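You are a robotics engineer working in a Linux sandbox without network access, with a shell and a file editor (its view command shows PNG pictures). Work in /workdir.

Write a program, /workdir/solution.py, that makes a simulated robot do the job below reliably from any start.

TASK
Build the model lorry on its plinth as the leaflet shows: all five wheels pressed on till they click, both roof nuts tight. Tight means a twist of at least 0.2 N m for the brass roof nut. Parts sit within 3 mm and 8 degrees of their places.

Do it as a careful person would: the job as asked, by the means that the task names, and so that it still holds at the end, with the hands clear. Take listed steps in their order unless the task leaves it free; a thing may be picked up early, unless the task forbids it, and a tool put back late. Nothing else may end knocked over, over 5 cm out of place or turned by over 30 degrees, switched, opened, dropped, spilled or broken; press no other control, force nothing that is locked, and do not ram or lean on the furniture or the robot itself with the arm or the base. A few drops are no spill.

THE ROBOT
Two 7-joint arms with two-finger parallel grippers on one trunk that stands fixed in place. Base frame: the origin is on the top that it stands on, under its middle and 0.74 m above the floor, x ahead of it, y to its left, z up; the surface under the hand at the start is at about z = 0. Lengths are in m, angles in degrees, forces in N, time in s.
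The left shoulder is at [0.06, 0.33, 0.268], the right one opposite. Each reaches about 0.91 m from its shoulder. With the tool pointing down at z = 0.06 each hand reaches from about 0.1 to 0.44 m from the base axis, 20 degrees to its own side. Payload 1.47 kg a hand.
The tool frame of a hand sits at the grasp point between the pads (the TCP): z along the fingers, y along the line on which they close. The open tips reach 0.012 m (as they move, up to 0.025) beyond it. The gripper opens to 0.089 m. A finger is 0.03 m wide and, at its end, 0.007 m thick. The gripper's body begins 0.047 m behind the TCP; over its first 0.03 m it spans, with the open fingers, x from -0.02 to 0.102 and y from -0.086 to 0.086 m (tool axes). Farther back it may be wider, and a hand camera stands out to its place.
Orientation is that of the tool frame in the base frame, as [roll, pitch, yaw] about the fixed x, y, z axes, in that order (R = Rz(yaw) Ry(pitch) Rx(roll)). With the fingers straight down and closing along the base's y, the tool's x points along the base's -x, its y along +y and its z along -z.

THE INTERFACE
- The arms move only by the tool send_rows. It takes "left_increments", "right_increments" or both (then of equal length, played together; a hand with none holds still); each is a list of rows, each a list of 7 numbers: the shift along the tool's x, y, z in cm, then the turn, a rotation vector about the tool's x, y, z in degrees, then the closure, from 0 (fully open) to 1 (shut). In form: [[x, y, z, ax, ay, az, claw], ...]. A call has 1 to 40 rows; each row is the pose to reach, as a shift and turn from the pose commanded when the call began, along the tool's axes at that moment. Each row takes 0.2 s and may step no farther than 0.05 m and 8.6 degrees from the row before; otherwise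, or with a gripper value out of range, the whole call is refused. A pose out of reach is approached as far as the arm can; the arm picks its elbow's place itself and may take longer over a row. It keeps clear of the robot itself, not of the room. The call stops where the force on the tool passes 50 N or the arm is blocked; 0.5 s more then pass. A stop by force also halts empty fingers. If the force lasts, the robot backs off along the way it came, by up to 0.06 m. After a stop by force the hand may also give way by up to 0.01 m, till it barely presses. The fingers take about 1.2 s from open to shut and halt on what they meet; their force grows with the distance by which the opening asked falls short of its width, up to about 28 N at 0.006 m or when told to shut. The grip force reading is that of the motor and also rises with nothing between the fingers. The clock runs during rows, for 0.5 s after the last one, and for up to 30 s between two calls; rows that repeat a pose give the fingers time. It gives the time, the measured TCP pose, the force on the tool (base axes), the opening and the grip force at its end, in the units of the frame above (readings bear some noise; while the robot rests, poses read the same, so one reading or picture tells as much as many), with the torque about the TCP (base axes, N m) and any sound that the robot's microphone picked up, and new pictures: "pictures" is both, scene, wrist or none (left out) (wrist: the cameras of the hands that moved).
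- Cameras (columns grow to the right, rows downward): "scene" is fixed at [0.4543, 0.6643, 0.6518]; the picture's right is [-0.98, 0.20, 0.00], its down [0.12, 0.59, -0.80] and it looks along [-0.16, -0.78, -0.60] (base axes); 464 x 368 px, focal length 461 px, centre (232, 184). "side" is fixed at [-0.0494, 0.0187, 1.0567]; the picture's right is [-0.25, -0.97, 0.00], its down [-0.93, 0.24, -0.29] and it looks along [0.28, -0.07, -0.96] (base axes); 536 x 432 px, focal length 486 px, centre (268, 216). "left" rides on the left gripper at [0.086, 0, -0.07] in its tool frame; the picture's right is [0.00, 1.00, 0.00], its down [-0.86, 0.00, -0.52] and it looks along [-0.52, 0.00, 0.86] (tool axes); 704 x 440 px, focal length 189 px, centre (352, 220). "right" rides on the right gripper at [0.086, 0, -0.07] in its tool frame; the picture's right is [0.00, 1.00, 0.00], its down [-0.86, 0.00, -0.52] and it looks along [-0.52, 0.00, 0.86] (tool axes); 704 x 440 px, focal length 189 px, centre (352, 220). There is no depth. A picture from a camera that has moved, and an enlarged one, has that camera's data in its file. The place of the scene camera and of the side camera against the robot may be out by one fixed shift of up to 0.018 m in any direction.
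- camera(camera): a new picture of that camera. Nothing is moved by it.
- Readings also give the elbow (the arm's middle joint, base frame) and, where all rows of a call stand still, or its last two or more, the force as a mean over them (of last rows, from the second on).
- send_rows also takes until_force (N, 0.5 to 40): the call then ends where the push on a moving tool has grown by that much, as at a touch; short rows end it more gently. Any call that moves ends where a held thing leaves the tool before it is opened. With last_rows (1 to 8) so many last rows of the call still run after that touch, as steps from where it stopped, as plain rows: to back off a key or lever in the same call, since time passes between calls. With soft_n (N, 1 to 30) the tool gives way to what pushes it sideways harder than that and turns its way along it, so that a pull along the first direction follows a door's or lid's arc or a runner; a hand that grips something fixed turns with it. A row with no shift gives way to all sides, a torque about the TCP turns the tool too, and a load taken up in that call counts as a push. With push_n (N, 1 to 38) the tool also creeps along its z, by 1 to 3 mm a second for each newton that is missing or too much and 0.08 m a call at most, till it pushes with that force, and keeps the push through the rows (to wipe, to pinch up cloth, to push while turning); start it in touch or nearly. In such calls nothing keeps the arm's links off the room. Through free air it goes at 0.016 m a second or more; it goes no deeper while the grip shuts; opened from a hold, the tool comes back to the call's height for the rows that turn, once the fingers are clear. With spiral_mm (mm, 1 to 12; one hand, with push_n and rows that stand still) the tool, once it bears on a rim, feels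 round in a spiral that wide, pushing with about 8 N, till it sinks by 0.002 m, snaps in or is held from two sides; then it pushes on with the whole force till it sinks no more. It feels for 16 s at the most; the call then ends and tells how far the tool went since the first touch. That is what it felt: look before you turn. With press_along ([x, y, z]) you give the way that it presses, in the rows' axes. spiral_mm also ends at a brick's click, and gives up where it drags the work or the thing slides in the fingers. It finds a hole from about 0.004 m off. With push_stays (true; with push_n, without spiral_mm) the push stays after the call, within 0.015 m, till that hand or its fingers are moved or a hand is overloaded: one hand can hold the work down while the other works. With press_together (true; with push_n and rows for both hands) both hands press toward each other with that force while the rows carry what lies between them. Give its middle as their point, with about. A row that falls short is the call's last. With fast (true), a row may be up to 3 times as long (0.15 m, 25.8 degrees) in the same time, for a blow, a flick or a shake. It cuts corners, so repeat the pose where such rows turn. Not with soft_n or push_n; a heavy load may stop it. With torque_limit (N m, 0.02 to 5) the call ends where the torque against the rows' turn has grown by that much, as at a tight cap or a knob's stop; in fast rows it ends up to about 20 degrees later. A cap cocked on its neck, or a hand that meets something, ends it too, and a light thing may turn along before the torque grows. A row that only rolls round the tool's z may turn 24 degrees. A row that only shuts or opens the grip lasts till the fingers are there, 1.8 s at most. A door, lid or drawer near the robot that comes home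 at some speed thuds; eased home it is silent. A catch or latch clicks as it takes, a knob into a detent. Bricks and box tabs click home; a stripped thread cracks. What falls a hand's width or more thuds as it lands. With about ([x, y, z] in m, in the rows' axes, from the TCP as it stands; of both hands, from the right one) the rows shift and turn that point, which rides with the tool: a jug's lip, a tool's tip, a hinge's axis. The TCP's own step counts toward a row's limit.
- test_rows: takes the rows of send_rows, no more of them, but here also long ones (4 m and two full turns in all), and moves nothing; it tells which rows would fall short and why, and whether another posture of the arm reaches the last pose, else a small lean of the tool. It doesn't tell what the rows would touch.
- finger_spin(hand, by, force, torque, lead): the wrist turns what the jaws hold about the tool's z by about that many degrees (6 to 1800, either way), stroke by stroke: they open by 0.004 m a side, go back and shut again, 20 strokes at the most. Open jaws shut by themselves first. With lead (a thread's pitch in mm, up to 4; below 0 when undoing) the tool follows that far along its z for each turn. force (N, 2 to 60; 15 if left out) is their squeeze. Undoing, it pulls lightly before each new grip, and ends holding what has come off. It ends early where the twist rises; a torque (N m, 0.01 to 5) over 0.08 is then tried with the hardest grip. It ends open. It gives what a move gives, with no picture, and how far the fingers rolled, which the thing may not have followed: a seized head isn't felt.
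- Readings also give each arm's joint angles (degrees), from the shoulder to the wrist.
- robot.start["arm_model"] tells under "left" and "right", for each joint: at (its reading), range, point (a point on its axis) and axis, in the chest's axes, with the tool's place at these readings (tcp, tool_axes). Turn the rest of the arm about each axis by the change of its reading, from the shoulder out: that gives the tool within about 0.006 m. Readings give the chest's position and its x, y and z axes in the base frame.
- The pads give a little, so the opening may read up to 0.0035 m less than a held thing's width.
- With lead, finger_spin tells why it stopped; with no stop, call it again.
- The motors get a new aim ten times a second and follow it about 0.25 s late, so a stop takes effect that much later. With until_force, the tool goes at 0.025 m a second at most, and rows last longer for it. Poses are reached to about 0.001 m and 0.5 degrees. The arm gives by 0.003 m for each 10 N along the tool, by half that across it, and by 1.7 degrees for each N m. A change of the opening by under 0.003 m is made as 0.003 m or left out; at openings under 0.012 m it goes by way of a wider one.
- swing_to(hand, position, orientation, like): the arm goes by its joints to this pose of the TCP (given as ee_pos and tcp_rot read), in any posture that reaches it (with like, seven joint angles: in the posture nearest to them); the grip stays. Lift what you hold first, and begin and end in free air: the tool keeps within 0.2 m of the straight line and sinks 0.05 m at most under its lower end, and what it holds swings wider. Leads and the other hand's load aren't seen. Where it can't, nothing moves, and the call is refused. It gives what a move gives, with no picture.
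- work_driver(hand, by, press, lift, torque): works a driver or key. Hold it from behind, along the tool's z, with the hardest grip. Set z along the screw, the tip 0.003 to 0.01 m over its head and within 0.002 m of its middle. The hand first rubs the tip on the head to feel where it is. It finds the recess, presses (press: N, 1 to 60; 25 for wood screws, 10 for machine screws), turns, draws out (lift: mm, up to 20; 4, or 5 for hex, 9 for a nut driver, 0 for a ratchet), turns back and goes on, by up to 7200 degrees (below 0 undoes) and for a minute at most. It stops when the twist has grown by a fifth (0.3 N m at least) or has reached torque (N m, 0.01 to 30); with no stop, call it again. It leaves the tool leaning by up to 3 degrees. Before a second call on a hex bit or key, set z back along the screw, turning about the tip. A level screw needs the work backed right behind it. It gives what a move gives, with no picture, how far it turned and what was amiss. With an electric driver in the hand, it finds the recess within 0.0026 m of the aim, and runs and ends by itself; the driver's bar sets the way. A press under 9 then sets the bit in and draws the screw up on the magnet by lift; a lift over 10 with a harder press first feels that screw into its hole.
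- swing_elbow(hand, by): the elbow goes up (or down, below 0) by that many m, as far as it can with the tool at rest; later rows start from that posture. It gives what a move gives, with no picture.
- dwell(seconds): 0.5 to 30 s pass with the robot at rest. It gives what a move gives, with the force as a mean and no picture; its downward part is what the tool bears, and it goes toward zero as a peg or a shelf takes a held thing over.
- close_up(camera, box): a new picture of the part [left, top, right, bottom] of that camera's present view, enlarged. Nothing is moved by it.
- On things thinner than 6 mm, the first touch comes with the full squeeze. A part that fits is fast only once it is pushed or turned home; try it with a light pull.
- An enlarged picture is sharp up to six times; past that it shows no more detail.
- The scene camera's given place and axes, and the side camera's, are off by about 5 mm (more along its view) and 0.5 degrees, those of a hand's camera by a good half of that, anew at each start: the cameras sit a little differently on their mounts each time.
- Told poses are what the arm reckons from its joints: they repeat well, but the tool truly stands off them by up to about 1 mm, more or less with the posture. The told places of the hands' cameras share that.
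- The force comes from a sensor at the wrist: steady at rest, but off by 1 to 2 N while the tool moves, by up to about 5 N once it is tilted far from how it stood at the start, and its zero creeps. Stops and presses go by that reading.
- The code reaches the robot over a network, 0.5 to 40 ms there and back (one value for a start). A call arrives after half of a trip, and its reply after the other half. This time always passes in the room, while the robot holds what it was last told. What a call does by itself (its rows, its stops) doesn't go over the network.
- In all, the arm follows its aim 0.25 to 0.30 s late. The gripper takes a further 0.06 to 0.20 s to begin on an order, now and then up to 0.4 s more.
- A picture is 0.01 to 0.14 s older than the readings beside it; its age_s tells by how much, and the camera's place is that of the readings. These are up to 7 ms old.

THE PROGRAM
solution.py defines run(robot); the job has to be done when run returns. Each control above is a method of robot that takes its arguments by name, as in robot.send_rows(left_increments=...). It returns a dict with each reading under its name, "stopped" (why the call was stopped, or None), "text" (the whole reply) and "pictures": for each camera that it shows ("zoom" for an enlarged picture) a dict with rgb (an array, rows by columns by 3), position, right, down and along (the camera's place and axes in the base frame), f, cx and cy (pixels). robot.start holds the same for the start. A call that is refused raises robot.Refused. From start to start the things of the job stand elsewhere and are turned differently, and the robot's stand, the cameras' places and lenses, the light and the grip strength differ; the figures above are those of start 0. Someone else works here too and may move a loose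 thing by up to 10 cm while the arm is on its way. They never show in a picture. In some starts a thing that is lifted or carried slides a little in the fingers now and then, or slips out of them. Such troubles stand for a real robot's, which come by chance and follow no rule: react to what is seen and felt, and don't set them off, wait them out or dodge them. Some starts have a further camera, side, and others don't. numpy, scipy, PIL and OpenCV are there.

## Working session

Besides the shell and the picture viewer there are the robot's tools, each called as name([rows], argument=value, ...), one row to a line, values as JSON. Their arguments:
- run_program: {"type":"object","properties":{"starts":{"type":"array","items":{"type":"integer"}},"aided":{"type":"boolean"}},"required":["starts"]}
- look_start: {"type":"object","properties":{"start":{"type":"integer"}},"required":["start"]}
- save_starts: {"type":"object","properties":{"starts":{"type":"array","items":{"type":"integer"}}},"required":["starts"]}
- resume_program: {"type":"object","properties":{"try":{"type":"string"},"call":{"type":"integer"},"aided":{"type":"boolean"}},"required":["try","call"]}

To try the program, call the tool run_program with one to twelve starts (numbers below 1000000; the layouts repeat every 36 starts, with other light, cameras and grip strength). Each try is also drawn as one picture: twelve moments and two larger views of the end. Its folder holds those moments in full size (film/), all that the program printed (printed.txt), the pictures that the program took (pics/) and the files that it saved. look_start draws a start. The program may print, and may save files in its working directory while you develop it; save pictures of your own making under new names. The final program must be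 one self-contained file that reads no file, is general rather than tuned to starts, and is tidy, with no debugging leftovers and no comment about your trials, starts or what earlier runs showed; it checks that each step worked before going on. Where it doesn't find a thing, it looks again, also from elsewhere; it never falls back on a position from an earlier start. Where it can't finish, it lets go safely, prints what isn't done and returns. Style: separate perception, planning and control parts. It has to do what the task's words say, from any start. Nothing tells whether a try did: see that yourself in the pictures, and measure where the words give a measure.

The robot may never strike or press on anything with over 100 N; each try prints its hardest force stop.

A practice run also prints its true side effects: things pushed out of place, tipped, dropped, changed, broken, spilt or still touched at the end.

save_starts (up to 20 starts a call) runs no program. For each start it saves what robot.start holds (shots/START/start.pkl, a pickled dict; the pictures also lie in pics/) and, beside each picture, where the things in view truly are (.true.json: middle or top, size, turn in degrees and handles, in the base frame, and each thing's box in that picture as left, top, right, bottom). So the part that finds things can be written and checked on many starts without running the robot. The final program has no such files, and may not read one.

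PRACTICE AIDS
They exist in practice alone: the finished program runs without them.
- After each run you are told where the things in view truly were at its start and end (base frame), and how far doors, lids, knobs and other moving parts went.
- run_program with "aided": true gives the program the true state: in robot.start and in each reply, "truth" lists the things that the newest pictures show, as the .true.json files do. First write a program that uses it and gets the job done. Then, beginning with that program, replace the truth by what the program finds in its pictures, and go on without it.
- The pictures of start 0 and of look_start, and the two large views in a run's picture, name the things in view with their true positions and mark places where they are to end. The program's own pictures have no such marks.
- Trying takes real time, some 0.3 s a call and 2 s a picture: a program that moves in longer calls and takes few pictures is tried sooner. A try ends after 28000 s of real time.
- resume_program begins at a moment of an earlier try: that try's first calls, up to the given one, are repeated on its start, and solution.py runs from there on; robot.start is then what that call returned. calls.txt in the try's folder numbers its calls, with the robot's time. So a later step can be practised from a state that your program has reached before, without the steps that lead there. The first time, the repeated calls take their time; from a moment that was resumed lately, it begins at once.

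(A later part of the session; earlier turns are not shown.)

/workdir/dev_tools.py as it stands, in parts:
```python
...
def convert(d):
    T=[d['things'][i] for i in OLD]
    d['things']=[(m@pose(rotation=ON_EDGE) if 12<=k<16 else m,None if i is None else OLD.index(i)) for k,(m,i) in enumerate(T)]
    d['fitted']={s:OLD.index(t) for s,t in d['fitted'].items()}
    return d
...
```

```bash
cd /workdir && cat > exp/ends045.py <<'EOF'
import numpy as np, glob
from PIL import Image, ImageDraw
# true end states of run 045: chassis (x,y,yaw), then parts (x,y,z,yaw)
E = {
400: [(0.173,-0.031,85),(0.166,-0.113,0.075,-95),(0.167,-0.114,0.072,85),(0.164,-0.14,0.077,-95),(0.172,-0.039,0.076,85),(0.171,-0.057,0.119,-5),(0.179,0.033,0.081,85),(0.201,0.025,0.076,-94),(0.155,0.029,0.076,-95),(0.182,0.077,0.076,-5),(0.208,-0.117,0.045,85),(0.221,0.035,0.045,-95),(0.125,-0.11,0.045,85),(0.138,0.043,0.045,85),(0.17,-0.075,0.093,0),(0.145,-0.055,0.13,0)],
401: [(0.352,-0.395,74),(0.33,-0.475,0.075,74),(0.331,-0.475,0.072,-105),(0.323,-0.501,0.077,74),(0.351,-0.402,0.076,74),(0.345,-0.421,0.119,-16),(0.369,-0.334,0.081,75),(0.39,-0.346,0.076,-105),(0.346,-0.334,0.076,-105),(0.382,-0.292,0.076,-14),(0.29,-0.464,0.045,-106),(0.411,-0.338,0.045,74),(0.331,-0.316,0.045,74),(0.37,-0.486,0.045,-106),(0.34,-0.437,0.093,0),(0.37,-0.428,0.13,0)],
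402: [(0.242,-0.081,175),(0.325,-0.089,0.075,-5),(0.325,-0.088,0.072,175),(0.35,-0.091,0.077,-5),(0.249,-0.082,0.076,175),(0.268,-0.084,0.119,85),(0.179,-0.076,0.081,175),(0.182,-0.099,0.076,-5),(0.187,-0.053,0.076,-4),(0.135,-0.072,0.076,-96),(0.328,-0.047,0.045,-5),(0.176,-0.034,0.045,175),(0.321,-0.13,0.045,175),(0.168,-0.116,0.045,-5),(0.285,-0.085,0.093,0),(0.271,-0.058,0.13,0)],
403: [(0.369,-0.39,76),(0.349,-0.471,0.075,-104),(0.349,-0.47,0.072,76),(0.343,-0.496,0.077,76),(0.367,-0.397,0.076,76),(0.363,-0.416,0.119,-14),(0.384,-0.328,0.081,76),(0.405,-0.339,0.076,-104),(0.36,-0.329,0.076,-104),(0.394,-0.286,0.076,166),(0.426,-0.331,0.045,76),(0.345,-0.312,0.045,76),(0.39,-0.48,0.045,-104),(0.309,-0.461,0.045,76),(0.359,-0.432,0.093,0),(0.338,-0.41,0.13,0)],
404: [(0.312,0.0,-89),(0.312,0.083,0.075,-89),(0.312,0.083,0.072,-90),(0.311,0.109,0.077,-89),(0.313,0.008,0.076,-90),(0.312,0.027,0.119,-180),(0.313,-0.064,0.081,-89),(0.335,-0.058,0.076,-90),(0.289,-0.058,0.076,-89),(0.313,-0.108,0.076,-180),(0.355,-0.069,0.045,91),(0.27,0.083,0.045,91),(0.272,-0.07,0.045,-89),(0.353,0.084,0.045,91),(0.312,0.044,0.093,0),(0.286,0.027,0.13,0)],
405: [(0.356,-0.375,-96),(0.365,-0.292,0.075,-96),(0.365,-0.292,0.072,84),(0.368,-0.265,0.077,84),(0.358,-0.367,0.076,-96),(0.36,-0.348,0.119,-5),(0.351,-0.438,0.081,-96),(0.329,-0.43,0.076,-96),(0.374,-0.435,0.076,-96),(0.346,-0.482,0.076,-6),(0.323,-0.288,0.045,84),(0.391,-0.448,0.045,-96),(0.406,-0.296,0.045,-96),(0.308,-0.44,0.045,84),(0.361,-0.331,0.093,0),(0.333,-0.345,0.13,0)],
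406: [(0.359,-0.02,90),(0.358,-0.104,0.075,90),(0.359,-0.105,0.072,-91),(0.358,-0.13,0.077,-91),(0.359,-0.028,0.076,90),(0.358,-0.048,0.119,0),(0.36,0.043,0.081,90),(0.337,0.037,0.076,-90),(0.383,0.037,0.076,-90),(0.36,0.087,0.076,0),(0.318,0.05,0.045,90),(0.317,-0.103,0.045,90),(0.401,0.049,0.045,90),(0.4,-0.104,0.045,-90),(0.358,-0.064,0.093,0),(0.333,-0.047,0.13,0)],
407: [(0.359,-0.049,-90),(0.36,0.034,0.075,90),(0.36,0.033,0.072,90),(0.36,0.06,0.077,90),(0.36,-0.041,0.076,-90),(0.36,-0.022,0.119,0),(0.359,-0.112,0.081,-89),(0.336,-0.107,0.076,-89),(0.382,-0.106,0.076,-89),(0.36,-0.156,0.076,0),(0.4,-0.119,0.045,-90),(0.318,0.034,0.045,90),(0.317,-0.119,0.045,90),(0.401,0.034,0.045,-90),(0.359,-0.005,0.093,0),(0.333,-0.022,0.13,0)],
408: [(0.278,-0.066,-139),(0.342,-0.012,0.075,41),(0.342,-0.012,0.072,-139),(0.362,0.005,0.077,-140),(0.284,-0.061,0.076,-140),(0.299,-0.049,0.119,131),(0.23,-0.108,0.081,-139),(0.22,-0.087,0.076,-139),(0.25,-0.122,0.076,-138),(0.197,-0.137,0.076,-49),(0.252,-0.143,0.045,-139),(0.368,-0.044,0.045,41),(0.198,-0.08,0.045,-139),(0.314,0.019,0.045,41),(0.312,-0.038,0.093,0),(0.282,-0.029,0.13,0)],
409: [(0.36,-0.05,-90),(0.36,0.033,0.075,-90),(0.361,0.033,0.072,-90),(0.36,0.06,0.077,90),(0.361,-0.042,0.076,-90),(0.361,-0.023,0.119,0),(0.361,-0.114,0.081,-90),(0.384,-0.107,0.076,-90),(0.338,-0.108,0.076,-90),(0.361,-0.158,0.076,0),(0.402,-0.12,0.045,-90),(0.319,-0.12,0.045,90),(0.402,0.033,0.045,-90),(0.319,0.033,0.045,90),(0.36,-0.006,0.093,0),(0.386,-0.023,0.13,0)],
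410: [(0.213,-0.081,152),(0.287,-0.121,0.075,-28),(0.287,-0.121,0.072,152),(0.309,-0.133,0.077,-28),(0.22,-0.085,0.076,152),(0.238,-0.094,0.119,61),(0.158,-0.051,0.081,151),(0.152,-0.074,0.076,151),(0.175,-0.034,0.076,-29),(0.12,-0.03,0.076,61),(0.306,-0.083,0.045,152),(0.171,-0.011,0.045,-28),(0.267,-0.157,0.045,-28),(0.132,-0.084,0.045,-28),(0.252,-0.102,0.093,0),(0.249,-0.071,0.13,0)],
411: [(0.21,0.001,-90),(0.21,0.084,0.075,-90),(0.21,0.084,0.072,-90),(0.21,0.11,0.077,90),(0.21,0.008,0.076,-90),(0.21,0.027,0.119,-180),(0.21,-0.063,0.081,-90),(0.234,-0.058,0.076,-91),(0.187,-0.057,0.076,-90),(0.21,-0.107,0.076,0),(0.251,-0.069,0.045,-90),(0.168,-0.069,0.045,-90),(0.251,0.084,0.045,-90),(0.168,0.084,0.045,90),(0.21,0.045,0.093,0),(0.184,0.028,0.13,0)],
}
names="unit bonnet radiator seat roof bed side side tail wheel wheel wheel wheel steer nut".split()
rows={}
for s,(c,*ps) in E.items():
    a=np.radians(c[2]);R=np.array([[np.cos(a),np.sin(a)],[-np.sin(a),np.cos(a)]])
    for n,p in zip(names,ps):
        q=R@(np.array(p[:2])-c[:2])*1e3
        if n=='wheel': n+='F' if q[0]<0 else 'R'
        rows.setdefault(n,[]).append((q[0],abs(q[1]) if n[:4] in('side','whee','nut') else q[1],p[2]*1e3,((p[3]-c[2]+45)%90-45) if n not in('steer','nut') else 0))
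for n,v in rows.items():
    v=np.array(v);m=np.median(v,0);print(n.ljust(9),np.round(m,1),'worst off',np.round(np.abs(v-m).max(0),1))
sheet=Image.new('RGB',(4*400,3*400))
import json
for i,s in enumerate(E):
    f=sorted(glob.glob(f'runs/045_start{s}/film/*.png'))[-1]
    im=Image.open(f).convert('RGB');A=np.asarray(im).astype(int)
    m=(A[...,2]>A[...,1]+12)&(A[...,0]>A[...,1]+8)
    ys,xs=np.nonzero(m)
    cx,cy=(np.median(xs),np.median(ys)-12) if len(xs) else (im.width/2,im.height/2)
    t=im.crop((int(cx-70),int(cy-70),int(cx+70),int(cy+70))).resize((400,400),Image.LANCZOS)
    ImageDraw.Draw(t).text((4,4),str(s),fill='yellow');sheet.paste(t,(i%4*400,i//4*400))
sheet.save('v/ends045.png')
EOF
python -m exp.ends045
```

```text
unit      [-83.2   0.4  75.    0. ] worst off [0.9 1.3 0.  0. ]
bonnet    [-83.1   0.2  72.    0. ] worst off [1.9 2.  0.  1. ]
radiator  [-109.3    0.5   77.     0. ] worst off [1.4 1.8 0.  1. ]
seat      [-8.   0.3 76.   0. ] worst off [1.  1.2 0.  1. ]
roof      [-27.    0.6 119.    0. ] worst off [1.2 1.1 0.  1. ]
bed       [63.6  0.1 81.   0. ] worst off [0.9 1.5 0.  1. ]
side      [57.6 23.  76.   0. ] worst off [2.  1.9 0.  1. ]
tail      [107.4   0.4  76.    0. ] worst off [1.4 1.8 0.  2. ]
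wheelF    [-83.   41.8  45.    0. ] worst off [1.  1.3 0.  0. ]
wheelR    [70.  41.3 45.   0. ] worst off [1.1 1.1 0.  0. ]
steer     [-44.    0.1  93.    0. ] worst off [0.8 1.1 0.  0. ]
nut       [-27.   25.9 130.    0. ] worst off [0.7 0.7 0.  0. ]
```

View /workdir/v/ends045.png

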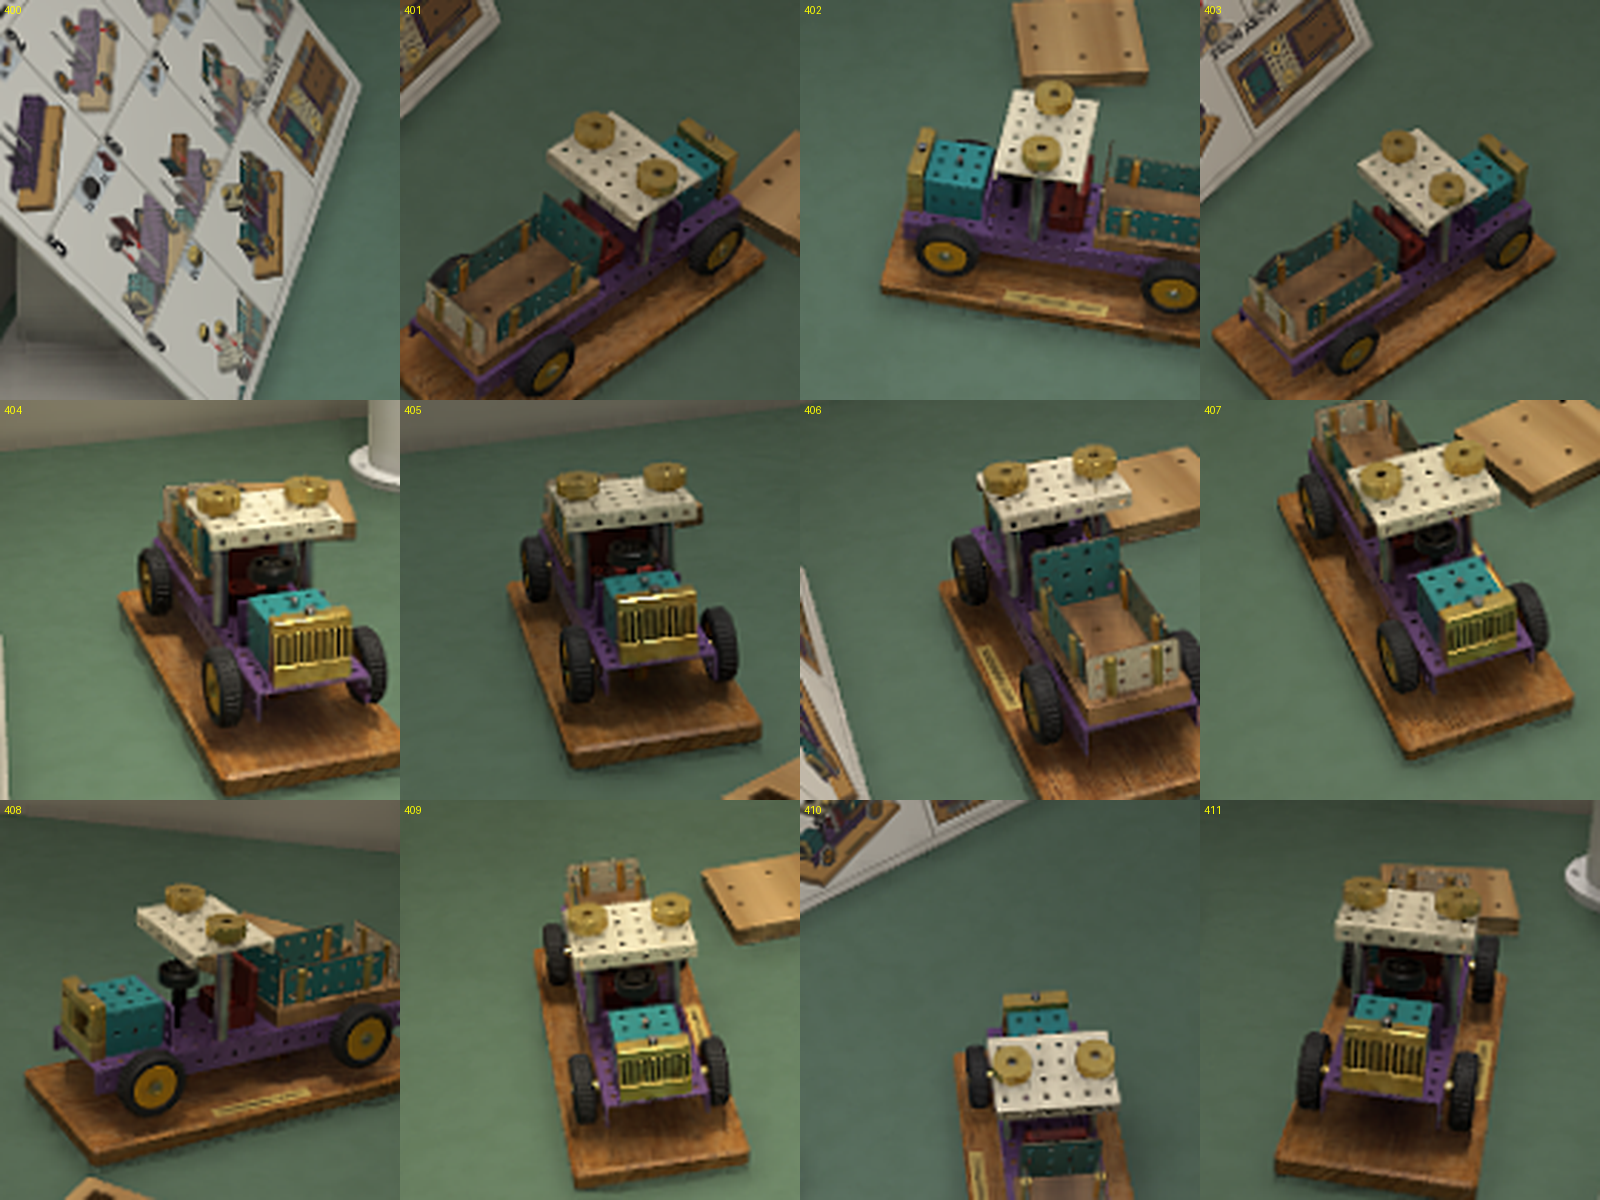

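```bash
cd /workdir && grep -n -A75 "def screw" solution.py; grep -v -E "s (swing_to|send_rows|close_up|camera|test_rows|dwell|swing_elbow)$" runs/045_start400/calls.txt | head
```

```text
2230:    def screwing(self, step):
2231-        """A stand with the fingers round a nut, well off the roof."""
2232-        tools = self._all_round(step, 6 * MM + tip_reach(NUT_WIDTH))
2233-        return self.reach.best_stand(tools, NUT_OPENING, np.zeros((0, 3)), turning=True)
2234-
2235-
2236-class Arranger:
2237-    """Plans the moves that make room for the arms: the chassis or a rack is shifted, or a part is put aside."""
2238-
2239-    def __init__(self, bench, reach, planner):
2240-        self.bench = bench
2241-        self.reach = reach
2242-        self.planner = planner
2243-
2244-    def better_site(self, steps):
2245-        """The next move toward having the chassis, shifted as little as will do, where the arms can see to some steps.
2246-
2247-        None if it stands well as it is, if no such site is near, or if its load leaves the fingers no room.
2248-        """
2249-        chassis, steps = self.bench.chassis, list(steps)
2250-        if self._workable(steps) or chassis.load and not any(shortlist(Berth(self.reach, chassis))):
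2251-            return None
2252-        span = np.arange(-7, 8) * 0.02
2253-        for site, swept, blockers in self._sites(chassis, itertools.product(span, span, np.arange(-4, 5) * 15 * DEG)):
2254-            away = dict.fromkeys(blockers)
2255-            with self.bench.supposing({chassis: site, **away}):
2256-                workable = self._workable(steps)
2257-            with self.bench.supposing(away):
2258-                slide = workable and self._sliding(chassis, site)
2259-            if slide and (move := self._removal(blockers, swept) if blockers else slide):
2260-                return move
2261-        return None
2262-
2263-    def _workable(self, steps):
2264-        """Whether all of some steps are in easy reach. One that is not is put first, to be asked first next time."""
2265-        hard = next((step for step in steps if not self._in_easy_reach(step)), None)
2266-        steps.sort(key=lambda step: step is not hard)
2267-        return hard is None
2268-
2269-    def _in_easy_reach(self, step):
2270-        on_bed = next(each for each in LEAFLET if each.kind is BED).pose() if step.bearer is BED else np.eye(4)
2271-        where = on_bed @ step.pose()
2272-        direct = Place(step.kind, CHASSIS, where[:3, 3] / MM, step.entry, where[:3, :3], step.way, step.short)
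2273-        if step.kind is WHEEL and not ((stand := self.planner.squeezing(step)) and stand.cost < 1.6):
2274-            return False
2275-        berth = Berth(self.reach, Thing(step.kind), direct)
2276-        ranked = list(itertools.islice(shortlist(berth), 6))
2277-        grasps = [grasp for cost, grasp in ranked if cost < min(ranked[0][0] + 0.12, 1.0)]
2278-        return any(stand.cost < 1.5 for _, arm, wrist in self.reach.modes() if not wrist
2279-                   for stand in berth.stands(arm, wrist, grasps).values())
2280-
2281-    def effort(self, part):
2282-        """The least cost at which a hand can take a part where it lies."""
2283-        berth = Berth(self.reach, part)
2284-        grasps = [grasp for _, grasp in itertools.islice(shortlist(berth), 30)]
2285-        return min((surcharge + grasp.flaw + stand.cost for surcharge, arm, wrist in self.reach.modes()
2286-                    for grasp, stand in berth.stands(arm, wrist, grasps).items()), default=np.inf)
2287-
2288-    def towing(self, rack):
2289-        """A move that draws a rack a little aside, if that makes it much easier to take what it holds."""
2290-        def hardest(site):
2291-            with self.bench.supposing({rack: site}):
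2292-                return max(map(self.effort, rack.load), default=0)
2293-
2294-        shifts = [(*(0.038 * turn(Z, bearing) @ X)[:2], yaw) for bearing in np.arange(8) * 45 * DEG
2295-                  for yaw in (0, 20 * DEG, -20 * DEG)]
2296-        limit = min(hardest(rack.pose) - 0.8, 9)
2297-        sites = [(hardest(site), site) for site, _, blockers in self._sites(rack, shifts) if limit > 1 and not blockers]
2298-        moves = (self._sliding(rack, site) for cost, site in sorted(sites, key=lambda each: each[0]) if cost < limit)
2299-        return next(filter(None, moves), None)
2300-
2301-    def clearing(self, part):
2302-        """A move that takes away a neighbour which keeps the hands from a part."""
2303-        near = sorted((thing for thing in self.bench.standing if thing is not part and thing.kind not in BASES),
2304-                      key=lambda thing: np.linalg.norm(thing.middle - part.middle))[:4]
2305-        for count in range(1, 5) if self.effort(part) == np.inf else ():
--
2993:    def screw(self, step, nut):
2994-        """Run a nut down stroke by stroke. The last ones are slow, or the whole lorry would turn."""
2995-        stand = self.planner.screwing(step)
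2996-        arm = self._come_down(stand, nut, NUT_OPENING)
2997-        strokes = range(int(9 * 2 * np.pi / stand.sweep))
2998-        if not (any(self._stroke(arm, nut, stand.sweep, 23 * DEG, self.SNUG) for _ in strokes)
2999-                and any(self._stroke(arm, nut, 90 * DEG, 3 * DEG, twist) for twist in self.TIGHT)):
3000-            raise Setback("the nut does not come tight")
3001-        nut.put(step.pose(), self.bench.chassis)
3002-        self.pilot.go(arm, shifted(arm.aim, 0.04 * Z), stride=12 * MM)
3003-        self.scout.inspect(arm, nut, SEATED)
3004-        if self.bench.misfit(step, nut)[0] > 2.5 * MM:
3005-            raise Setback("the nut is not down")
3006-
3007-    def _stroke(self, arm, nut, angle, stride, twist):
3008-        """Grip the nut, turn it, let go and turn back. Tells whether the twist rose so high."""
3009-        start = arm.aim
3010-        if not arm.closes_on(NUT_WIDTH):
3011-            arm.grip(NUT_OPENING)
3012-            nut.mark()
3013-            nut.lose()
3014-            raise Setback("the fingers missed the nut")
3015-        stopped = arm.roll(angle, stride, torque_limit=twist)
3016-        arm.grip(NUT_OPENING)
3017-        arm.roll(-rolled(start, arm.aim))
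3018-        if stopped:
3019-            self.pilot.go(arm, start)
3020-        return "torque" in str(stopped)
3021-
3022-
3023-class Builder:
3024-    """Works through the leaflet, and mends what goes wrong on the way."""
3025-
3026-    ACTIONS = 26
3027-    MORE_SLACK = 5 * MM
3028-    MOST_SLACK = 26 * MM
3029-
3030-    def __init__(self, robot):
3031-        self.arms = [Arm(robot, side) for side in ("left", "right")]
3032-        self.bench = Bench()
3033-        self.reach = Reach(self.bench, self.arms)
3034-        self.planner = Planner(self.bench, self.reach)
3035-        self.arranger = Arranger(self.bench, self.reach, self.planner)
3036-        self.pilot = Pilot(self.arms, self.reach)
3037-        self.scout = Scout(self.bench, self.reach, self.pilot)
3038-        self.fitter = Fitter(self.bench, self.planner, self.pilot, self.scout)
3039-        self.fastener = Fastener(self.bench, self.planner, self.pilot, self.scout)
3040-        self.fitted = {}
3041-        self.site = None
3042-        self.towed = False
3043-        self.tries_in_hand = 0
3044-
3045-    @property
3046-    def remaining(self):
3047-        return [step for step in LEAFLET if step not in self.fitted]
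3048-
3049-    @property
3050-    def clicks(self):
3051-        return sum(arm.clicks for arm in self.arms)
3052-
3053-    def build(self):
3054-        self.scout.survey()
3055-        for step in self.remaining:
3056-            if not self.carry_out(step):
3057-                break
3058-        self.finish()
3059-
3060-    def carry_out(self, step):
3061-        """Keep at a step till it is done, each time another way; at a dead end, with less room asked for the arms."""
3062-        self.reach.shunned, self.reach.barred, self.reach.slack = [], [], 0.0
3063-        clicks = self.clicks
3064-        for _ in range(self.ACTIONS):
3065-            try:
3066-                if self.advance(step, clicks):
3067-                    return True
3068-            except Setback as setback:
```

```bash
cd /workdir && python - <<'EOF'
from PIL import Image, ImageDraw
import glob,re
im=Image.open('runs/045_start400/film/11_1252s.png').convert('RGB');print(im.size)
w,h=im.size
im.crop((int(w*.5),int(h*.33),int(w*.85),int(h*.77))).resize((650,650),Image.LANCZOS).save('v/end400.png')
L=[l.split() for l in open('runs/045_start400/calls.txt')]
ab={'send_rows':'r','swing_to':'S','close_up':'z','camera':'c','test_rows':'t','dwell':'d','swing_elbow':'e'}
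t0=0;out=[]
for n,t,_,k in L:
    out.append(f"{n}{ab.get(k,k)}{float(t)-t0:.1f}" if k in('send_rows','dwell') else f"{ab.get(k,k)}");t0=float(t)
    if int(n)%40==0: out.append(f"\n[{t}s]")
print(' '.join(out))
print([f.split('/')[-1] for f in sorted(glob.glob('runs/045_start400/pics/*.png'))])
EOF
```

```text
(640, 400)
S S 3r1.6 z c z z z z z z z S c z z z z z S c z z z S S 27r1.6 z c z S c S c S S c S c S 
[47.3s] S c S c S S t c 49r1.7 50r1.4 z 52r1.1 53r2.8 54r1.6 55r1.0 t 57r1.8 58r1.4 59r1.1 60r1.4 z 62r6.1 S S t c 67r1.5 68r1.4 z 70r2.1 71r2.7 72r2.0 73r1.2 74r2.0 S S S S t c 
[127.3s] z 82r2.1 83r2.7 z 85r1.2 86r1.4 z 88r1.4 z 90r1.6 91r1.4 z 93r3.5 S t c 97r1.7 98r1.2 z 100r2.4 101r2.7 102r0.8 103r5.8 104r1.2 105r1.4 106r1.6 z 108r4.2 S S S t c 114r1.2 115r1.3 z 117r2.0 118r2.7 119r1.6 120r1.2 
[185.0s] 121r1.8 S S S S t S S t S S S S t S S t c z 140r2.1 141r3.1 142r1.4 143r1.4 z 145r8.0 t c 148r1.1 149r1.6 z 151r1.0 152r2.8 153r1.3 154r1.2 155r2.1 S S t c z 
[233.9s] 161r2.6 162r2.3 S t c S S S S S c z z z S S S S S t c z 183r2.2 184r3.3 185r1.4 186r1.3 z 188r12.8 S t c 192r1.5 193r1.4 z 195r1.1 196r2.7 197r2.0 198r1.0 t 200r1.8 
[297.5s] 201r1.7 202r1.2 203r1.3 z 205r12.4 S t c 209r1.1 210r1.4 z 212r1.0 213r2.8 214r1.6 215r1.0 t 217r1.7 218r1.8 219r1.4 220r1.4 z 222r14.7 S t c 226r1.1 227r1.3 z 229r1.0 230r2.8 231r1.6 232r1.3 t 234r1.8 235r1.6 236r1.4 237r1.3 z 239r8.4 S 
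[374.6s] t c 243r1.5 244r1.4 z 246r1.5 247r2.8 248r2.0 249r1.2 250r1.8 S S S S t c z 258r2.2 259r2.8 z 261r1.2 262r1.4 z 264r1.4 z 266r1.5 267r1.4 z 269r2.2 S S S S S t c 277r1.5 278r1.2 z 280r1.8 
[422.8s] 281r2.8 282r0.7 283r5.8 284r1.2 285r1.4 286r1.6 z 288r1.9 S S t c 293r1.5 294r1.5 z 296r1.3 297r2.8 298r1.6 299r1.2 300r1.8 S S t c z 306r2.1 307r2.7 z 309r1.1 310r1.4 z 312r1.3 z 314r1.7 315r1.5 z 317r2.1 S t c 
[474.7s] 321r1.7 322r1.4 z 324r1.0 325r2.8 326r0.8 327r5.8 328r1.1 329r1.8 330r1.6 z 332r1.7 S t c 336r1.6 337r1.6 z 339r1.3 340r2.7 341r1.4 342r1.2 343r2.0 S S t c z 349r2.0 350r2.8 z 352r1.2 353r1.4 z 355r1.3 z 357r1.6 358r1.6 z 360r2.8 
[526.0s] S t c 364r1.7 365r1.2 z 367r1.0 368r2.8 369r0.7 370r5.8 371r1.2 372r1.8 373r1.6 z 375r2.0 S S S t c 381r1.4 382r1.5 z 384r0.9 385r2.8 386r1.6 387r1.2 388r2.0 S S S t c z 395r1.9 396r2.1 z 398r1.3 399r2.2 400r1.2 
[581.7s] 401r1.6 z 403r3.4 S t c 407r1.5 408r1.4 z 410r1.0 411r2.8 412r2.0 413r1.3 414r2.0 S S S S t c z 422r2.0 423r2.0 z 425r1.3 426r2.5 427r1.4 428r1.4 z 430r3.3 S S t c 435r1.1 436r1.4 z 438r1.0 439r2.7 440r1.6 
[632.7s] 441r1.2 442r2.0 S S S S S t c z 451r1.7 452r0.8 z 454r1.5 455r5.4 456r1.4 457r1.4 z 459r1.7 S t c 463r2.3 464r1.6 z 466r1.0 467r2.8 468r1.6 469r1.2 470r2.0 S S t c z 476r1.5 477r2.2 z 479r1.3 480r2.1 
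[682.6s] 481r1.4 482r1.4 z 484r3.5 S t c 488r1.6 489r0.8 z 491r1.5 492r2.8 493r3.4 494r2.8 495r1.0 496r1.5 S t c 500r2.3 501r1.4 z 503r1.2 504r2.8 505r1.6 506r1.2 507r1.8 S S t c z 513r1.8 514r2.1 z 516r1.4 517r2.0 518r1.1 519r1.4 z 
[734.4s] 521r4.0 S t c 525r1.9 526r1.7 z 528r1.0 529r2.8 530r1.6 531r1.1 532r0.7 533r2.0 S S c z S S t c 542r2.1 543r1.6 z 545r1.7 546r2.8 547r1.9 548r1.2 549r2.0 S S t c z 555r1.9 556r2.2 z 558r1.4 559r2.4 560r1.3 
[792.4s] 561r1.3 z 563r2.0 S S S t c 569r1.9 570r1.4 z 572r1.1 573r2.8 574r1.5 575r1.2 576r1.8 S S S S t c z 584r2.7 585r2.2 z 587r1.2 588r2.5 589r1.2 590r1.4 z 592r1.7 S t c 596r1.0 597r1.4 z 599r1.0 600r2.8 
[841.1s] 601r1.4 602r1.1 603r1.9 S S S S t c z 611r3.0 612r2.2 z 614r1.6 615r2.3 616r1.4 617r1.5 z 619r1.7 S t c 623r1.1 624r1.6 z 626r0.9 627r2.8 628r1.6 629r1.2 630r1.8 S S S S t c z 638r2.1 639r2.9 z 
[888.3s] 641r1.6 642r2.2 643r1.4 644r1.4 z 646r2.0 S S S S t c 653r1.0 654r1.6 z 656r0.9 657r2.8 658r2.1 659r1.2 660r2.2 S S t c z 666r3.0 667r2.0 z 669r5.1 670r2.6 671r1.2 672r1.4 z 674r7.7 S t c 678r2.5 679r1.6 z 
[952.8s] 681r1.1 682r2.8 683r1.5 684r1.2 685r2.1 S t c z 690r1.6 691r2.2 z 693r1.3 694r1.8 695r0.7 696r4.6 697r0.8 698r0.8 699r0.8 700r1.6 701r1.4 z S t c 706r1.3 707r0.8 z 709r2.1 710r2.8 711r1.6 712r3.6 713r1.3 714r3.4 715r1.4 716r3.4 717r1.4 718r3.4 719r1.6 720r4.1 
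[1028.0s] 721r2.0 722r3.4 723r1.6 724r4.2 725r2.2 726r3.4 727r1.6 728r4.1 729r2.2 730r3.4 731r1.6 732r3.4 733r1.2 734r3.4 735r1.6 736r1.5 737r1.2 738r1.4 739r0.8 740r1.4 741r3.8 742r1.4 743r1.0 744r0.7 745r1.4 z 747r5.2 S t c 751r1.9 752r1.6 z 754r1.1 755r2.8 756r1.6 757r1.3 758r2.0 S S 
[1106.0s] S c z z S S S t c 770r2.5 771r1.6 z 773r1.2 774r2.8 775r1.4 776r1.2 777r2.0 S S t c z 783r1.5 784r2.2 z 786r1.5 787r1.9 788r0.7 789r4.8 790r0.8 791r0.8 792r1.2 793r1.4 z S t c 798r1.3 799r0.8 z 
[1161.4s] 801r4.5 802r2.8 803r1.5 804r3.8 805r1.4 806r3.4 807r1.6 808r3.4 809r1.2 810r3.3 811r1.4 812r3.4 813r1.4 814r3.4 815r1.6 816r3.4 817r1.4 818r3.3 819r1.6 820r3.6 821r1.4 822r3.4 823r1.6 824r3.3 825r2.3 826r3.4 827r1.5 828r1.5 829r1.4 830r1.2 831r0.8 832r1.6 833r4.5 834r1.4 835r1.0 836r0.8 837r1.4 z 839r3.4 S 
[1250.2s] S
['000_left.png', '000_right.png', '000_scene.png', '000_side.png', '005_zoom.png', '006_left.png', '007_zoom.png', '008_zoom.png', '009_zoom.png', '010_zoom.png', '011_zoom.png', '012_zoom.png', '014_zoom.png', '016_left.png', '017_zoom.png', '018_zoom.png', '020_zoom.png', '021_zoom.png', '022_zoom.png', '024_left.png', '025_zoom.png', '026_zoom.png', '028_zoom.png', '033_zoom.png', '034_right.png', '035_zoom.png', '037_right.png', '040_right.png', '044_left.png', '046_left.png', '050_right.png', '053_right.png', '058_right.png', '062_zoom.png', '074_zoom.png', '080_right.png', '084_zoom.png', '097_right.png', '098_zoom.png', '101_zoom.png', '105_zoom.png', '107_zoom.png', '110_zoom.png', '115_right.png', '118_zoom.png', '128_zoom.png', '135_left.png', '138_zoom.png', '163_left.png', '164_zoom.png', '170_zoom.png', '173_left.png', '177_zoom.png', '186_left.png', '187_zoom.png', '193_left.png', '199_right.png', '200_zoom.png', '201_zoom.png', '202_zoom.png', '210_left.png',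 '211_zoom.png', '217_zoom.png', '222_left.png', '225_zoom.png', '236_zoom.png', '241_left.png', '244_zoom.png', '255_zoom.png', '259_left.png', '263_zoom.png', '273_zoom.png', '278_left.png', '281_zoom.png', '293_left.png', '294_zoom.png', '297_zoom.png', '300_zoom.png', '302_zoom.png', '305_zoom.png', '314_right.png', '317_zoom.png', '326_zoom.png', '331_right.png', '334_zoom.png', '343_right.png', '344_zoom.png', '348_zoom.png', '351_zoom.png', '353_zoom.png', '356_zoom.png', '360_right.png', '363_zoom.png', '372_zoom.png', '376_right.png', '379_zoom.png', '388_right.png', '389_zoom.png', '393_zoom.png', '396_zoom.png', '398_zoom.png', '401_zoom.png', '405_right.png', '408_zoom.png', '417_zoom.png', '423_left.png', '426_zoom.png', '436_left.png', '437_zoom.png', '441_zoom.png', '446_zoom.png', '450_left.png', '453_zoom.png', '465_left.png', '466_zoom.png', '469_zoom.png', '474_zoom.png', '479_left.png', '482_zoom.png', '495_left.png', '496_zoom.png', '499_zoom.png', '504_zoom.png', '508_left.png', '511_zoom.png', '521_left.png', '522_zoom.png', '525_zoom.png', '530_zoom.png', '534_left.png', '537_zoom.png', '546_left.png', '550_zoom.png', '559_left.png', '560_zoom.png', '563_zoom.png', '568_zoom.png', '572_left.png', '575_zoom.png', '585_left.png', '586_zoom.png', '590_left.png', '593_zoom.png', '602_left.png', '603_zoom.png', '606_zoom.png', '612_zoom.png', '618_right.png', '621_zoom.png', '632_right.png', '633_zoom.png', '636_zoom.png', '642_zoom.png', '646_right.png', '649_zoom.png', '660_right.png', '661_zoom.png', '664_zoom.png', '669_zoom.png', '673_right.png', '676_zoom.png', '688_right.png', '689_zoom.png', '692_zoom.png', '697_zoom.png', '704_left.png', '707_zoom.png', '717_left.png', '718_zoom.png', '721_zoom.png', '726_zoom.png', '730_left.png', '733_zoom.png',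 '741_left.png', '742_zoom.png', '746_zoom.png', '756_zoom.png', '759_left.png', '762_zoom.png', '802_zoom.png', '806_left.png', '809_zoom.png', '818_right.png', '819_zoom.png', '820_zoom.png', '825_left.png', '828_zoom.png', '837_left.png', '838_zoom.png', '841_zoom.png', '851_zoom.png', '854_left.png', '857_zoom.png', '896_zoom.png']
```

View /workdir/v/end400.png

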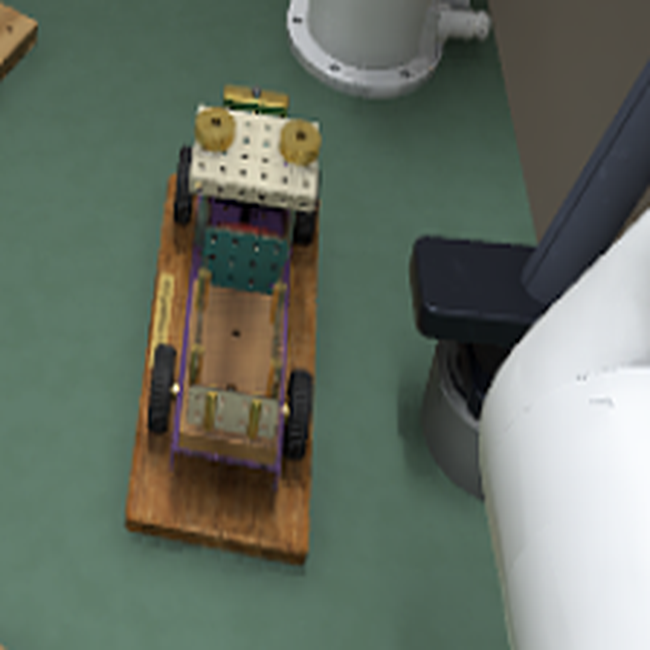

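```bash
cd /workdir && n=$(grep -n "^class Arm" solution.py | head -1 | cut -d: -f1); grep -n "^class " solution.py | tail -12; sed -n "${n},+330p" solution.py
```

```text
2236:class Arranger:
2400:class Setback(Exception):
2404:class Upset(Setback):
2408:class Barred(Setback):
2412:class Misfit(Setback):
2416:class DeadEnd(Setback):
2420:class Arm:
2552:class Pilot:
2635:class Scout:
2749:class Fitter:
2936:class Fastener:
3023:class Builder:
class Arm:
    """One arm with its gripper and its camera."""

    def __init__(self, robot, side):
        self.robot = robot
        self.side = side
        self.chain = Chain(robot.start, side)
        self.whole_picture = robot.start["pictures"][side]
        self.reading = robot.start
        self.aim = self.tool
        self.claw = 0.0
        self.mount = CAMERA
        self.calibrated = False
        self.clicks = 0
        self.stand = None
        self.grasp = None
        self.palm = Thing(Kind("hand", Shape(), "dark"))
        self.palm.put(self.tool)

    @property
    def tool(self):
        axes = Rotation.from_euler("xyz", self.reading[self.side + "_tcp_rot"], degrees=True).as_matrix()
        return pose(self.reading[self.side + "_ee_pos"], axes)

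    @property
    def posture(self):
        return np.array(self.reading[self.side + "_joint angles"]) * DEG * self.chain.senses

    @property
    def opening(self):
        return self.reading[self.side + "_grip_width"]

    @property
    def force(self):
        return np.array(self.reading[self.side + "_wrist_force"])

    @property
    def held(self):
        return self.palm.load[0] if self.palm.load else None

    @property
    def wrist(self):
        """The way that the wrist has to stay turned: with a load, as it was when that was taken up."""
        return Chain.wrist(self.stand.above) if self.held else 0

    def _note(self, reply, aim):
        """Keep a reply, and the pose from which the robot will count the next rows. Tells why it stopped, if it did."""
        self.reading = reply
        self.palm.put(self.tool)
        self.clicks += "snap" in str(reply.get("heard"))
        self.aim = self.tool if reply["stopped"] or gap(aim, self.tool)[0] > 12 * MM else aim
        part = self.held
        if part and ("left the tool" in str(reply["stopped"]) or self.opening < self.grasp.width - 6 * MM):
            part.lose()
            raise Upset(f"the {part.kind.name} slipped from the {self.side} hand")
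        return reply["stopped"]

    def _rows(self, twists):
        rows = [[*map(float, twist[:3] * 100), *map(float, twist[3:] / DEG), self.claw] for twist in twists]
        return {self.side + "_increments": rows}

    def _send(self, twists, aim, **options):
        return self._note(self.robot.send_rows(**self._rows(twists), **options), aim)

    def _twists(self, targets, stride):
        twists = [np.zeros(6)]
        for target in targets:
            leg = to_twist(inverse(self.aim) @ target) - twists[-1]
            count = np.ceil(max(np.linalg.norm(leg[:3]) / stride, np.linalg.norm(leg[3:]) / (8 * DEG), 1))
            twists += list(twists[-1] + np.linspace(0, 1, min(int(count), 40 // len(targets)) + 1)[1:, None] * leg)
        return twists[1:]

    def reaches(self, *targets):
        return "short by" not in self.robot.test_rows(**self._rows(self._twists(targets, 30 * MM)))["text"]

    def move(self, *targets, stride=30 * MM, **options):
        """Go in straight lines through some poses."""
        return self._send(self._twists(targets, stride), targets[-1], **options)

    def roll(self, angle, stride=23 * DEG, **options):
        """Turn about the fingers' axis."""
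        twists = np.linspace(0, angle, int(abs(angle) / stride) + 2)[1:, None] * np.eye(6)[5]
        return self._send(twists, self.aim @ from_twist(twists[-1]), **options)

    def stay(self, rows):
        return self._send(np.zeros((rows, 6)), self.aim)

    def swing(self, posture):
        target = self.chain.forward(posture[None])[0][0]
        angles = Rotation.from_matrix(target[:3, :3]).as_euler("xyz", degrees=True)
        reply = self.robot.swing_to(hand=self.side, position=target[:3, 3].tolist(), orientation=angles.tolist(),
                                    like=(posture * self.chain.senses / DEG).tolist())
        return self._note(reply, target)

    def grip(self, opening):
        self.claw = float(np.clip(1 - opening / FULL_OPENING, 0, 1))
        self.stay(2)

    def closes_on(self, width):
        """Shut the fingers. Tells whether they met something that wide."""
        self.grip(0)
        return max(width - 4 * MM, 0.2 * MM) < self.opening < width + 2 * MM

    def _view(self, picture):
        return View(picture["rgb"], self.tool @ self.mount, picture["f"], (picture["cx"] - 0.5, picture["cy"] - 0.5),
                    (draw_hand(round(self.opening, 4)), self.tool))

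    def look(self):
        return self._view(self.robot.camera(camera=self.side)["pictures"][self.side])

    def look_at(self, points):
        """An enlarged picture that takes in the points."""
        whole = self.whole_picture
        size = np.array(whole["rgb"].shape[1::-1])
        local = carry(inverse(self.tool @ self.mount), points)
        pixels = (whole["cx"], whole["cy"]) + whole["f"] * local[:, :2] / np.maximum(local[:, 2:], 0.01)
        low, high = np.clip([pixels.min(0), pixels.max(0)], 0, size)
        half = size / 2 * np.clip(((high - low) / size).max(), 1 / 6, 1)
        middle = np.clip((low + high) / 2, half, size - half)
        box = np.rint(np.r_[middle - half, middle + half]).astype(int).tolist()
        return self._view(self.robot.close_up(camera=self.side, box=box)["pictures"]["zoom"])

    def calibrate(self):
        """Learn how the camera sits, from a close look at the empty fingers."""
        self.grip(50 * MM)
        tip = tip_reach(self.opening)
        view = self.look_at(carry(self.tool, cuboid((0, 0, tip - 0.018), (0.02, 0.039, 0.022))))
        fit = find_mount(view, self.tool, self.opening)
        if fit.support > 0.7:
            self.mount, self.calibrated = fit.pose, True


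class Pilot:
    """Gets the arms about, one at a time; the one at work is first in the list."""

    def __init__(self, arms, reach):
        self.arms = arms
        self.reach = reach

    @staticmethod
    def go(arm, *targets, **options):
        """A move in straight lines that has to arrive. Anything but a light touch that stops it bars that way."""
        stopped = arm.move(*targets, **options)
        if gap(arm.tool, targets[-1])[0] > 3 * MM:
            if "as was asked" in str(stopped):
                raise Setback(f"the {arm.side} hand touched something on its way")
            raise Barred(f"the {arm.side} hand did not arrive")

    @staticmethod
    def rise(arm):
        """Leave the work straight upward, then by the way that the hand came."""
        level, retreat = TRAVEL_LEVEL, np.zeros(3)
        if arm.stand:
            level, retreat = arm.stand.hover[2, 3], (arm.stand.gate - arm.stand.tool)[:3, 3] * [1, 1, 0]
        gate = raised(shifted(arm.aim, retreat), TRAVEL_LEVEL)
        for _ in range(3):
            if arm.tool[2, 3] < TRAVEL_LEVEL - 0.01:
                arm.move(raised(arm.aim, level), gate)

    def fly(self, arm, goal):
        """Swing an arm to a posture. Where the robot refuses a leg, a route that begins otherwise is sought."""
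        refused = []
        for _ in range(5):
            routes = (route for route in Router(self.reach, arm, goal).routes()
                      if not any(np.allclose(leg, route[0], atol=2 * DEG) for leg in refused))
            try:
                for leg in next(routes):
                    self._swing(arm, leg)
                return
            except arm.robot.Refused:
                refused.append(leg)
            except StopIteration:
                break
        raise Barred(f"no way for the {arm.side} arm")

    def _swing(self, arm, posture):
        """One leg of a route. A load that has to tilt on the way is carried in shorter ones."""
        try:
            stopped = arm.swing(posture)
        except arm.robot.Refused:
            if not arm.held or np.abs(posture - arm.posture).max() < 20 * DEG:
                raise
            self._swing(arm, (arm.posture + posture) / 2)
            return self._swing(arm, posture)
        if stopped:
            raise Setback(f"the {arm.side} arm was stopped: {stopped}")

    def park(self, arm):
        self.rise(arm)
        parked = arm.chain.parked(arm.posture, bool(arm.held))
        if np.abs(arm.posture - parked)[:6].max() > 15 * DEG:
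            self.fly(arm, parked)

    def travel(self, stand):
        """Bring an arm to the gate of a stand, with the other one out of the way."""
        arm = stand.arm
        self.arms.sort(key=lambda each: each is not arm)
        self.park(self.arms[1])
        self.rise(arm)
        arm.stand = stand
        if np.abs(arm.posture - stand.above).max() > 2 * DEG:
            self.fly(arm, stand.above)
        if stand.tool[2, 3] < TRAVEL_LEVEL and not arm.reaches(stand.hover, stand.tool):
            raise Barred(f"the {arm.side} hand cannot get down there")


# ======================================================================================
# The job
# ======================================================================================

def frame(thing, margin=8 * MM):
    """Points that a picture has to take in to show a thing."""
    return padded(carry(thing.pose, thing.kind.shape.corners), margin)


class Scout:
    """Finds the things, at the start and whenever one is not where it was."""

    FIRST_LOOKS = ((0.3, 0.08), (0.3, -0.33))
    MORE_LOOKS = ((0.5, -0.15), (0.25, -0.55), (0.5, -0.5), (0.16, -0.05), (0.5, 0.2), *FIRST_LOOKS)

    def __init__(self, bench, reach, pilot):
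        self.bench = bench
        self.reach = reach
        self.pilot = pilot
        self.vantages = []
        self.searches = 0

    def survey(self):
        """Map the room from above, and go on looking until the whole kit is found."""
        for spot in self.FIRST_LOOKS:
            for stand in list(itertools.islice(self.reach.lookouts(np.r_[spot, 0]), 3)):
                self.look_from(stand)
        self.bench.room.settle()
        self.search()
        self.look_behind(self.bench.standing)

    def search(self, needed=()):
        """Look for what is newly lost, and anew for kinds that are needed: where it was last seen, then all over."""
        sought = [thing for thing in self.bench.lost if not thing.sought or thing.kind in needed]
        last_seen = [thing.last_seen[:2, 3] for thing in sought if thing.last_seen is not None]
        aside = turn(Z, 2.4 * self.searches) @ X * (0.07 if self.searches else 0)
        self.searches += bool(sought)
        for spot in (*last_seen, *self.MORE_LOOKS) if sought else ():
            for stand in list(itertools.islice(self.reach.lookouts(np.r_[spot, 0] + aside), 3)):
                if any(thing.mounting is None for thing in sought):
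                    self.look_from(stand)
                    self.bench.room.settle()
        for thing in sought:
            thing.sought = True
        self.look_behind([thing for thing in sought if thing in self.bench.standing])

    def look_behind(self, things):
        """Look from above things that stand near something tall, then from beyond that: it may leave the hand room."""
        for thing, distances in itertools.product(things, ([0], [0.26, 0.2, 0.14])):
            crest = self.bench.room.crest(thing.middle, thing.kind.shape.radius + 0.075)
            if crest is not None:
                outward = unit((crest - thing.middle) * [1, 1, 0])
                spots = [thing.middle * [1, 1, 0] + distance * outward for distance in distances]
                if all(np.linalg.norm(spots[0] - other) > 0.08 for other in self.vantages):
                    self.vantages.append(spots[0])
                    any(map(self.look_from, itertools.islice(self.reach.vantages(spots, outward), 3)))
                    self.bench.room.settle()

    def look_from(self, stand):
        """Scan the table from a stand. Tells whether the hand got there."""
        try:
            self.pilot.travel(stand)
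        except Setback:
            return False
        self.scan(stand.arm)
        return True

    def scan(self, arm):
        if not arm.calibrated and not arm.held:
            arm.calibrate()
        view = arm.look()
        self.bench.forget_moved(view)
        closer = []
        for points in self.bench.strangers(view):
            done = any(each.focal > 3 * view.focal and each.inside(each.project(points)).all() for each in closer)
            if self.bench.lost and not done and not self.bench.explains(view, points.mean(0)):
                closer.append(arm.look_at(points))
                self.bench.identify(closer[-1])
        for thing in self.bench.lost:
            if thing.misses < 2 or thing.sought:
                self.try_haunts(arm, view, thing)
        for part in self.bench.fallen:
            for points in self.bench.signs(view, part.kind):
                if part.mounting is None:
                    self.bench.rummage(arm.look_at(2 * points - points.mean(0)), part)
        self.bench.map_room(view)

    def try_haunts(self, arm, view, thing):
        """See whether a lost thing is in or on another one after all, where it makes no patch of its own."""
        for mounting, bearer in thing.haunts:
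            if bearer is None or bearer in self.bench.placed:
                thing.put(mounting, bearer)
                vacant = all(np.linalg.norm(other.middle - thing.middle) > 5 * MM for other in self.bench.placed
                             if other.kind is thing.kind and other is not thing)
                if vacant and view.inside(view.project(thing.middle), 60):
                    closer = arm.look_at(frame(thing))
                    if self.bench.measure(closer, thing, ASKEW if bearer else LOOSE, needed=0.48):
                        return self.bench.make_sure(closer, thing)
                thing.put(None)

    def glance(self, arm):
        """Make sure, before the hand goes down, that nothing round it has been moved."""
        if moved := self.bench.forget_moved(arm.look()):
            raise Upset(f"the {moved[0].kind.name} has been moved")

    def inspect(self, arm, part, spread):
        """Take a close look at a part that has to be there, and at what it rests on."""
        view = arm.look_at(frame(part, (25 if part.bearer else 8) * MM))
        if part.bearer:
            self.bench.measure(view, part.root, LOOSE)
        if part.stray and self.bench.reconsider(view, part):
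            raise Upset(f"the {part.kind.name} lies another way than it seemed")
        flat = not part.bearer and part.kind.levelled(part.pose) is not part.pose
        self.check(view, part, LOOSE if flat else spread)

    def check(self, view, thing, spread):
        """Measure a thing that has to be there."""
        if not self.bench.measure(view, thing, spread):
            thing.mark()
            thing.lose()
            raise Setback(f"the {thing.kind.name} is not where it was")


class Fitter:
    """Takes parts up and sets them down."""
```

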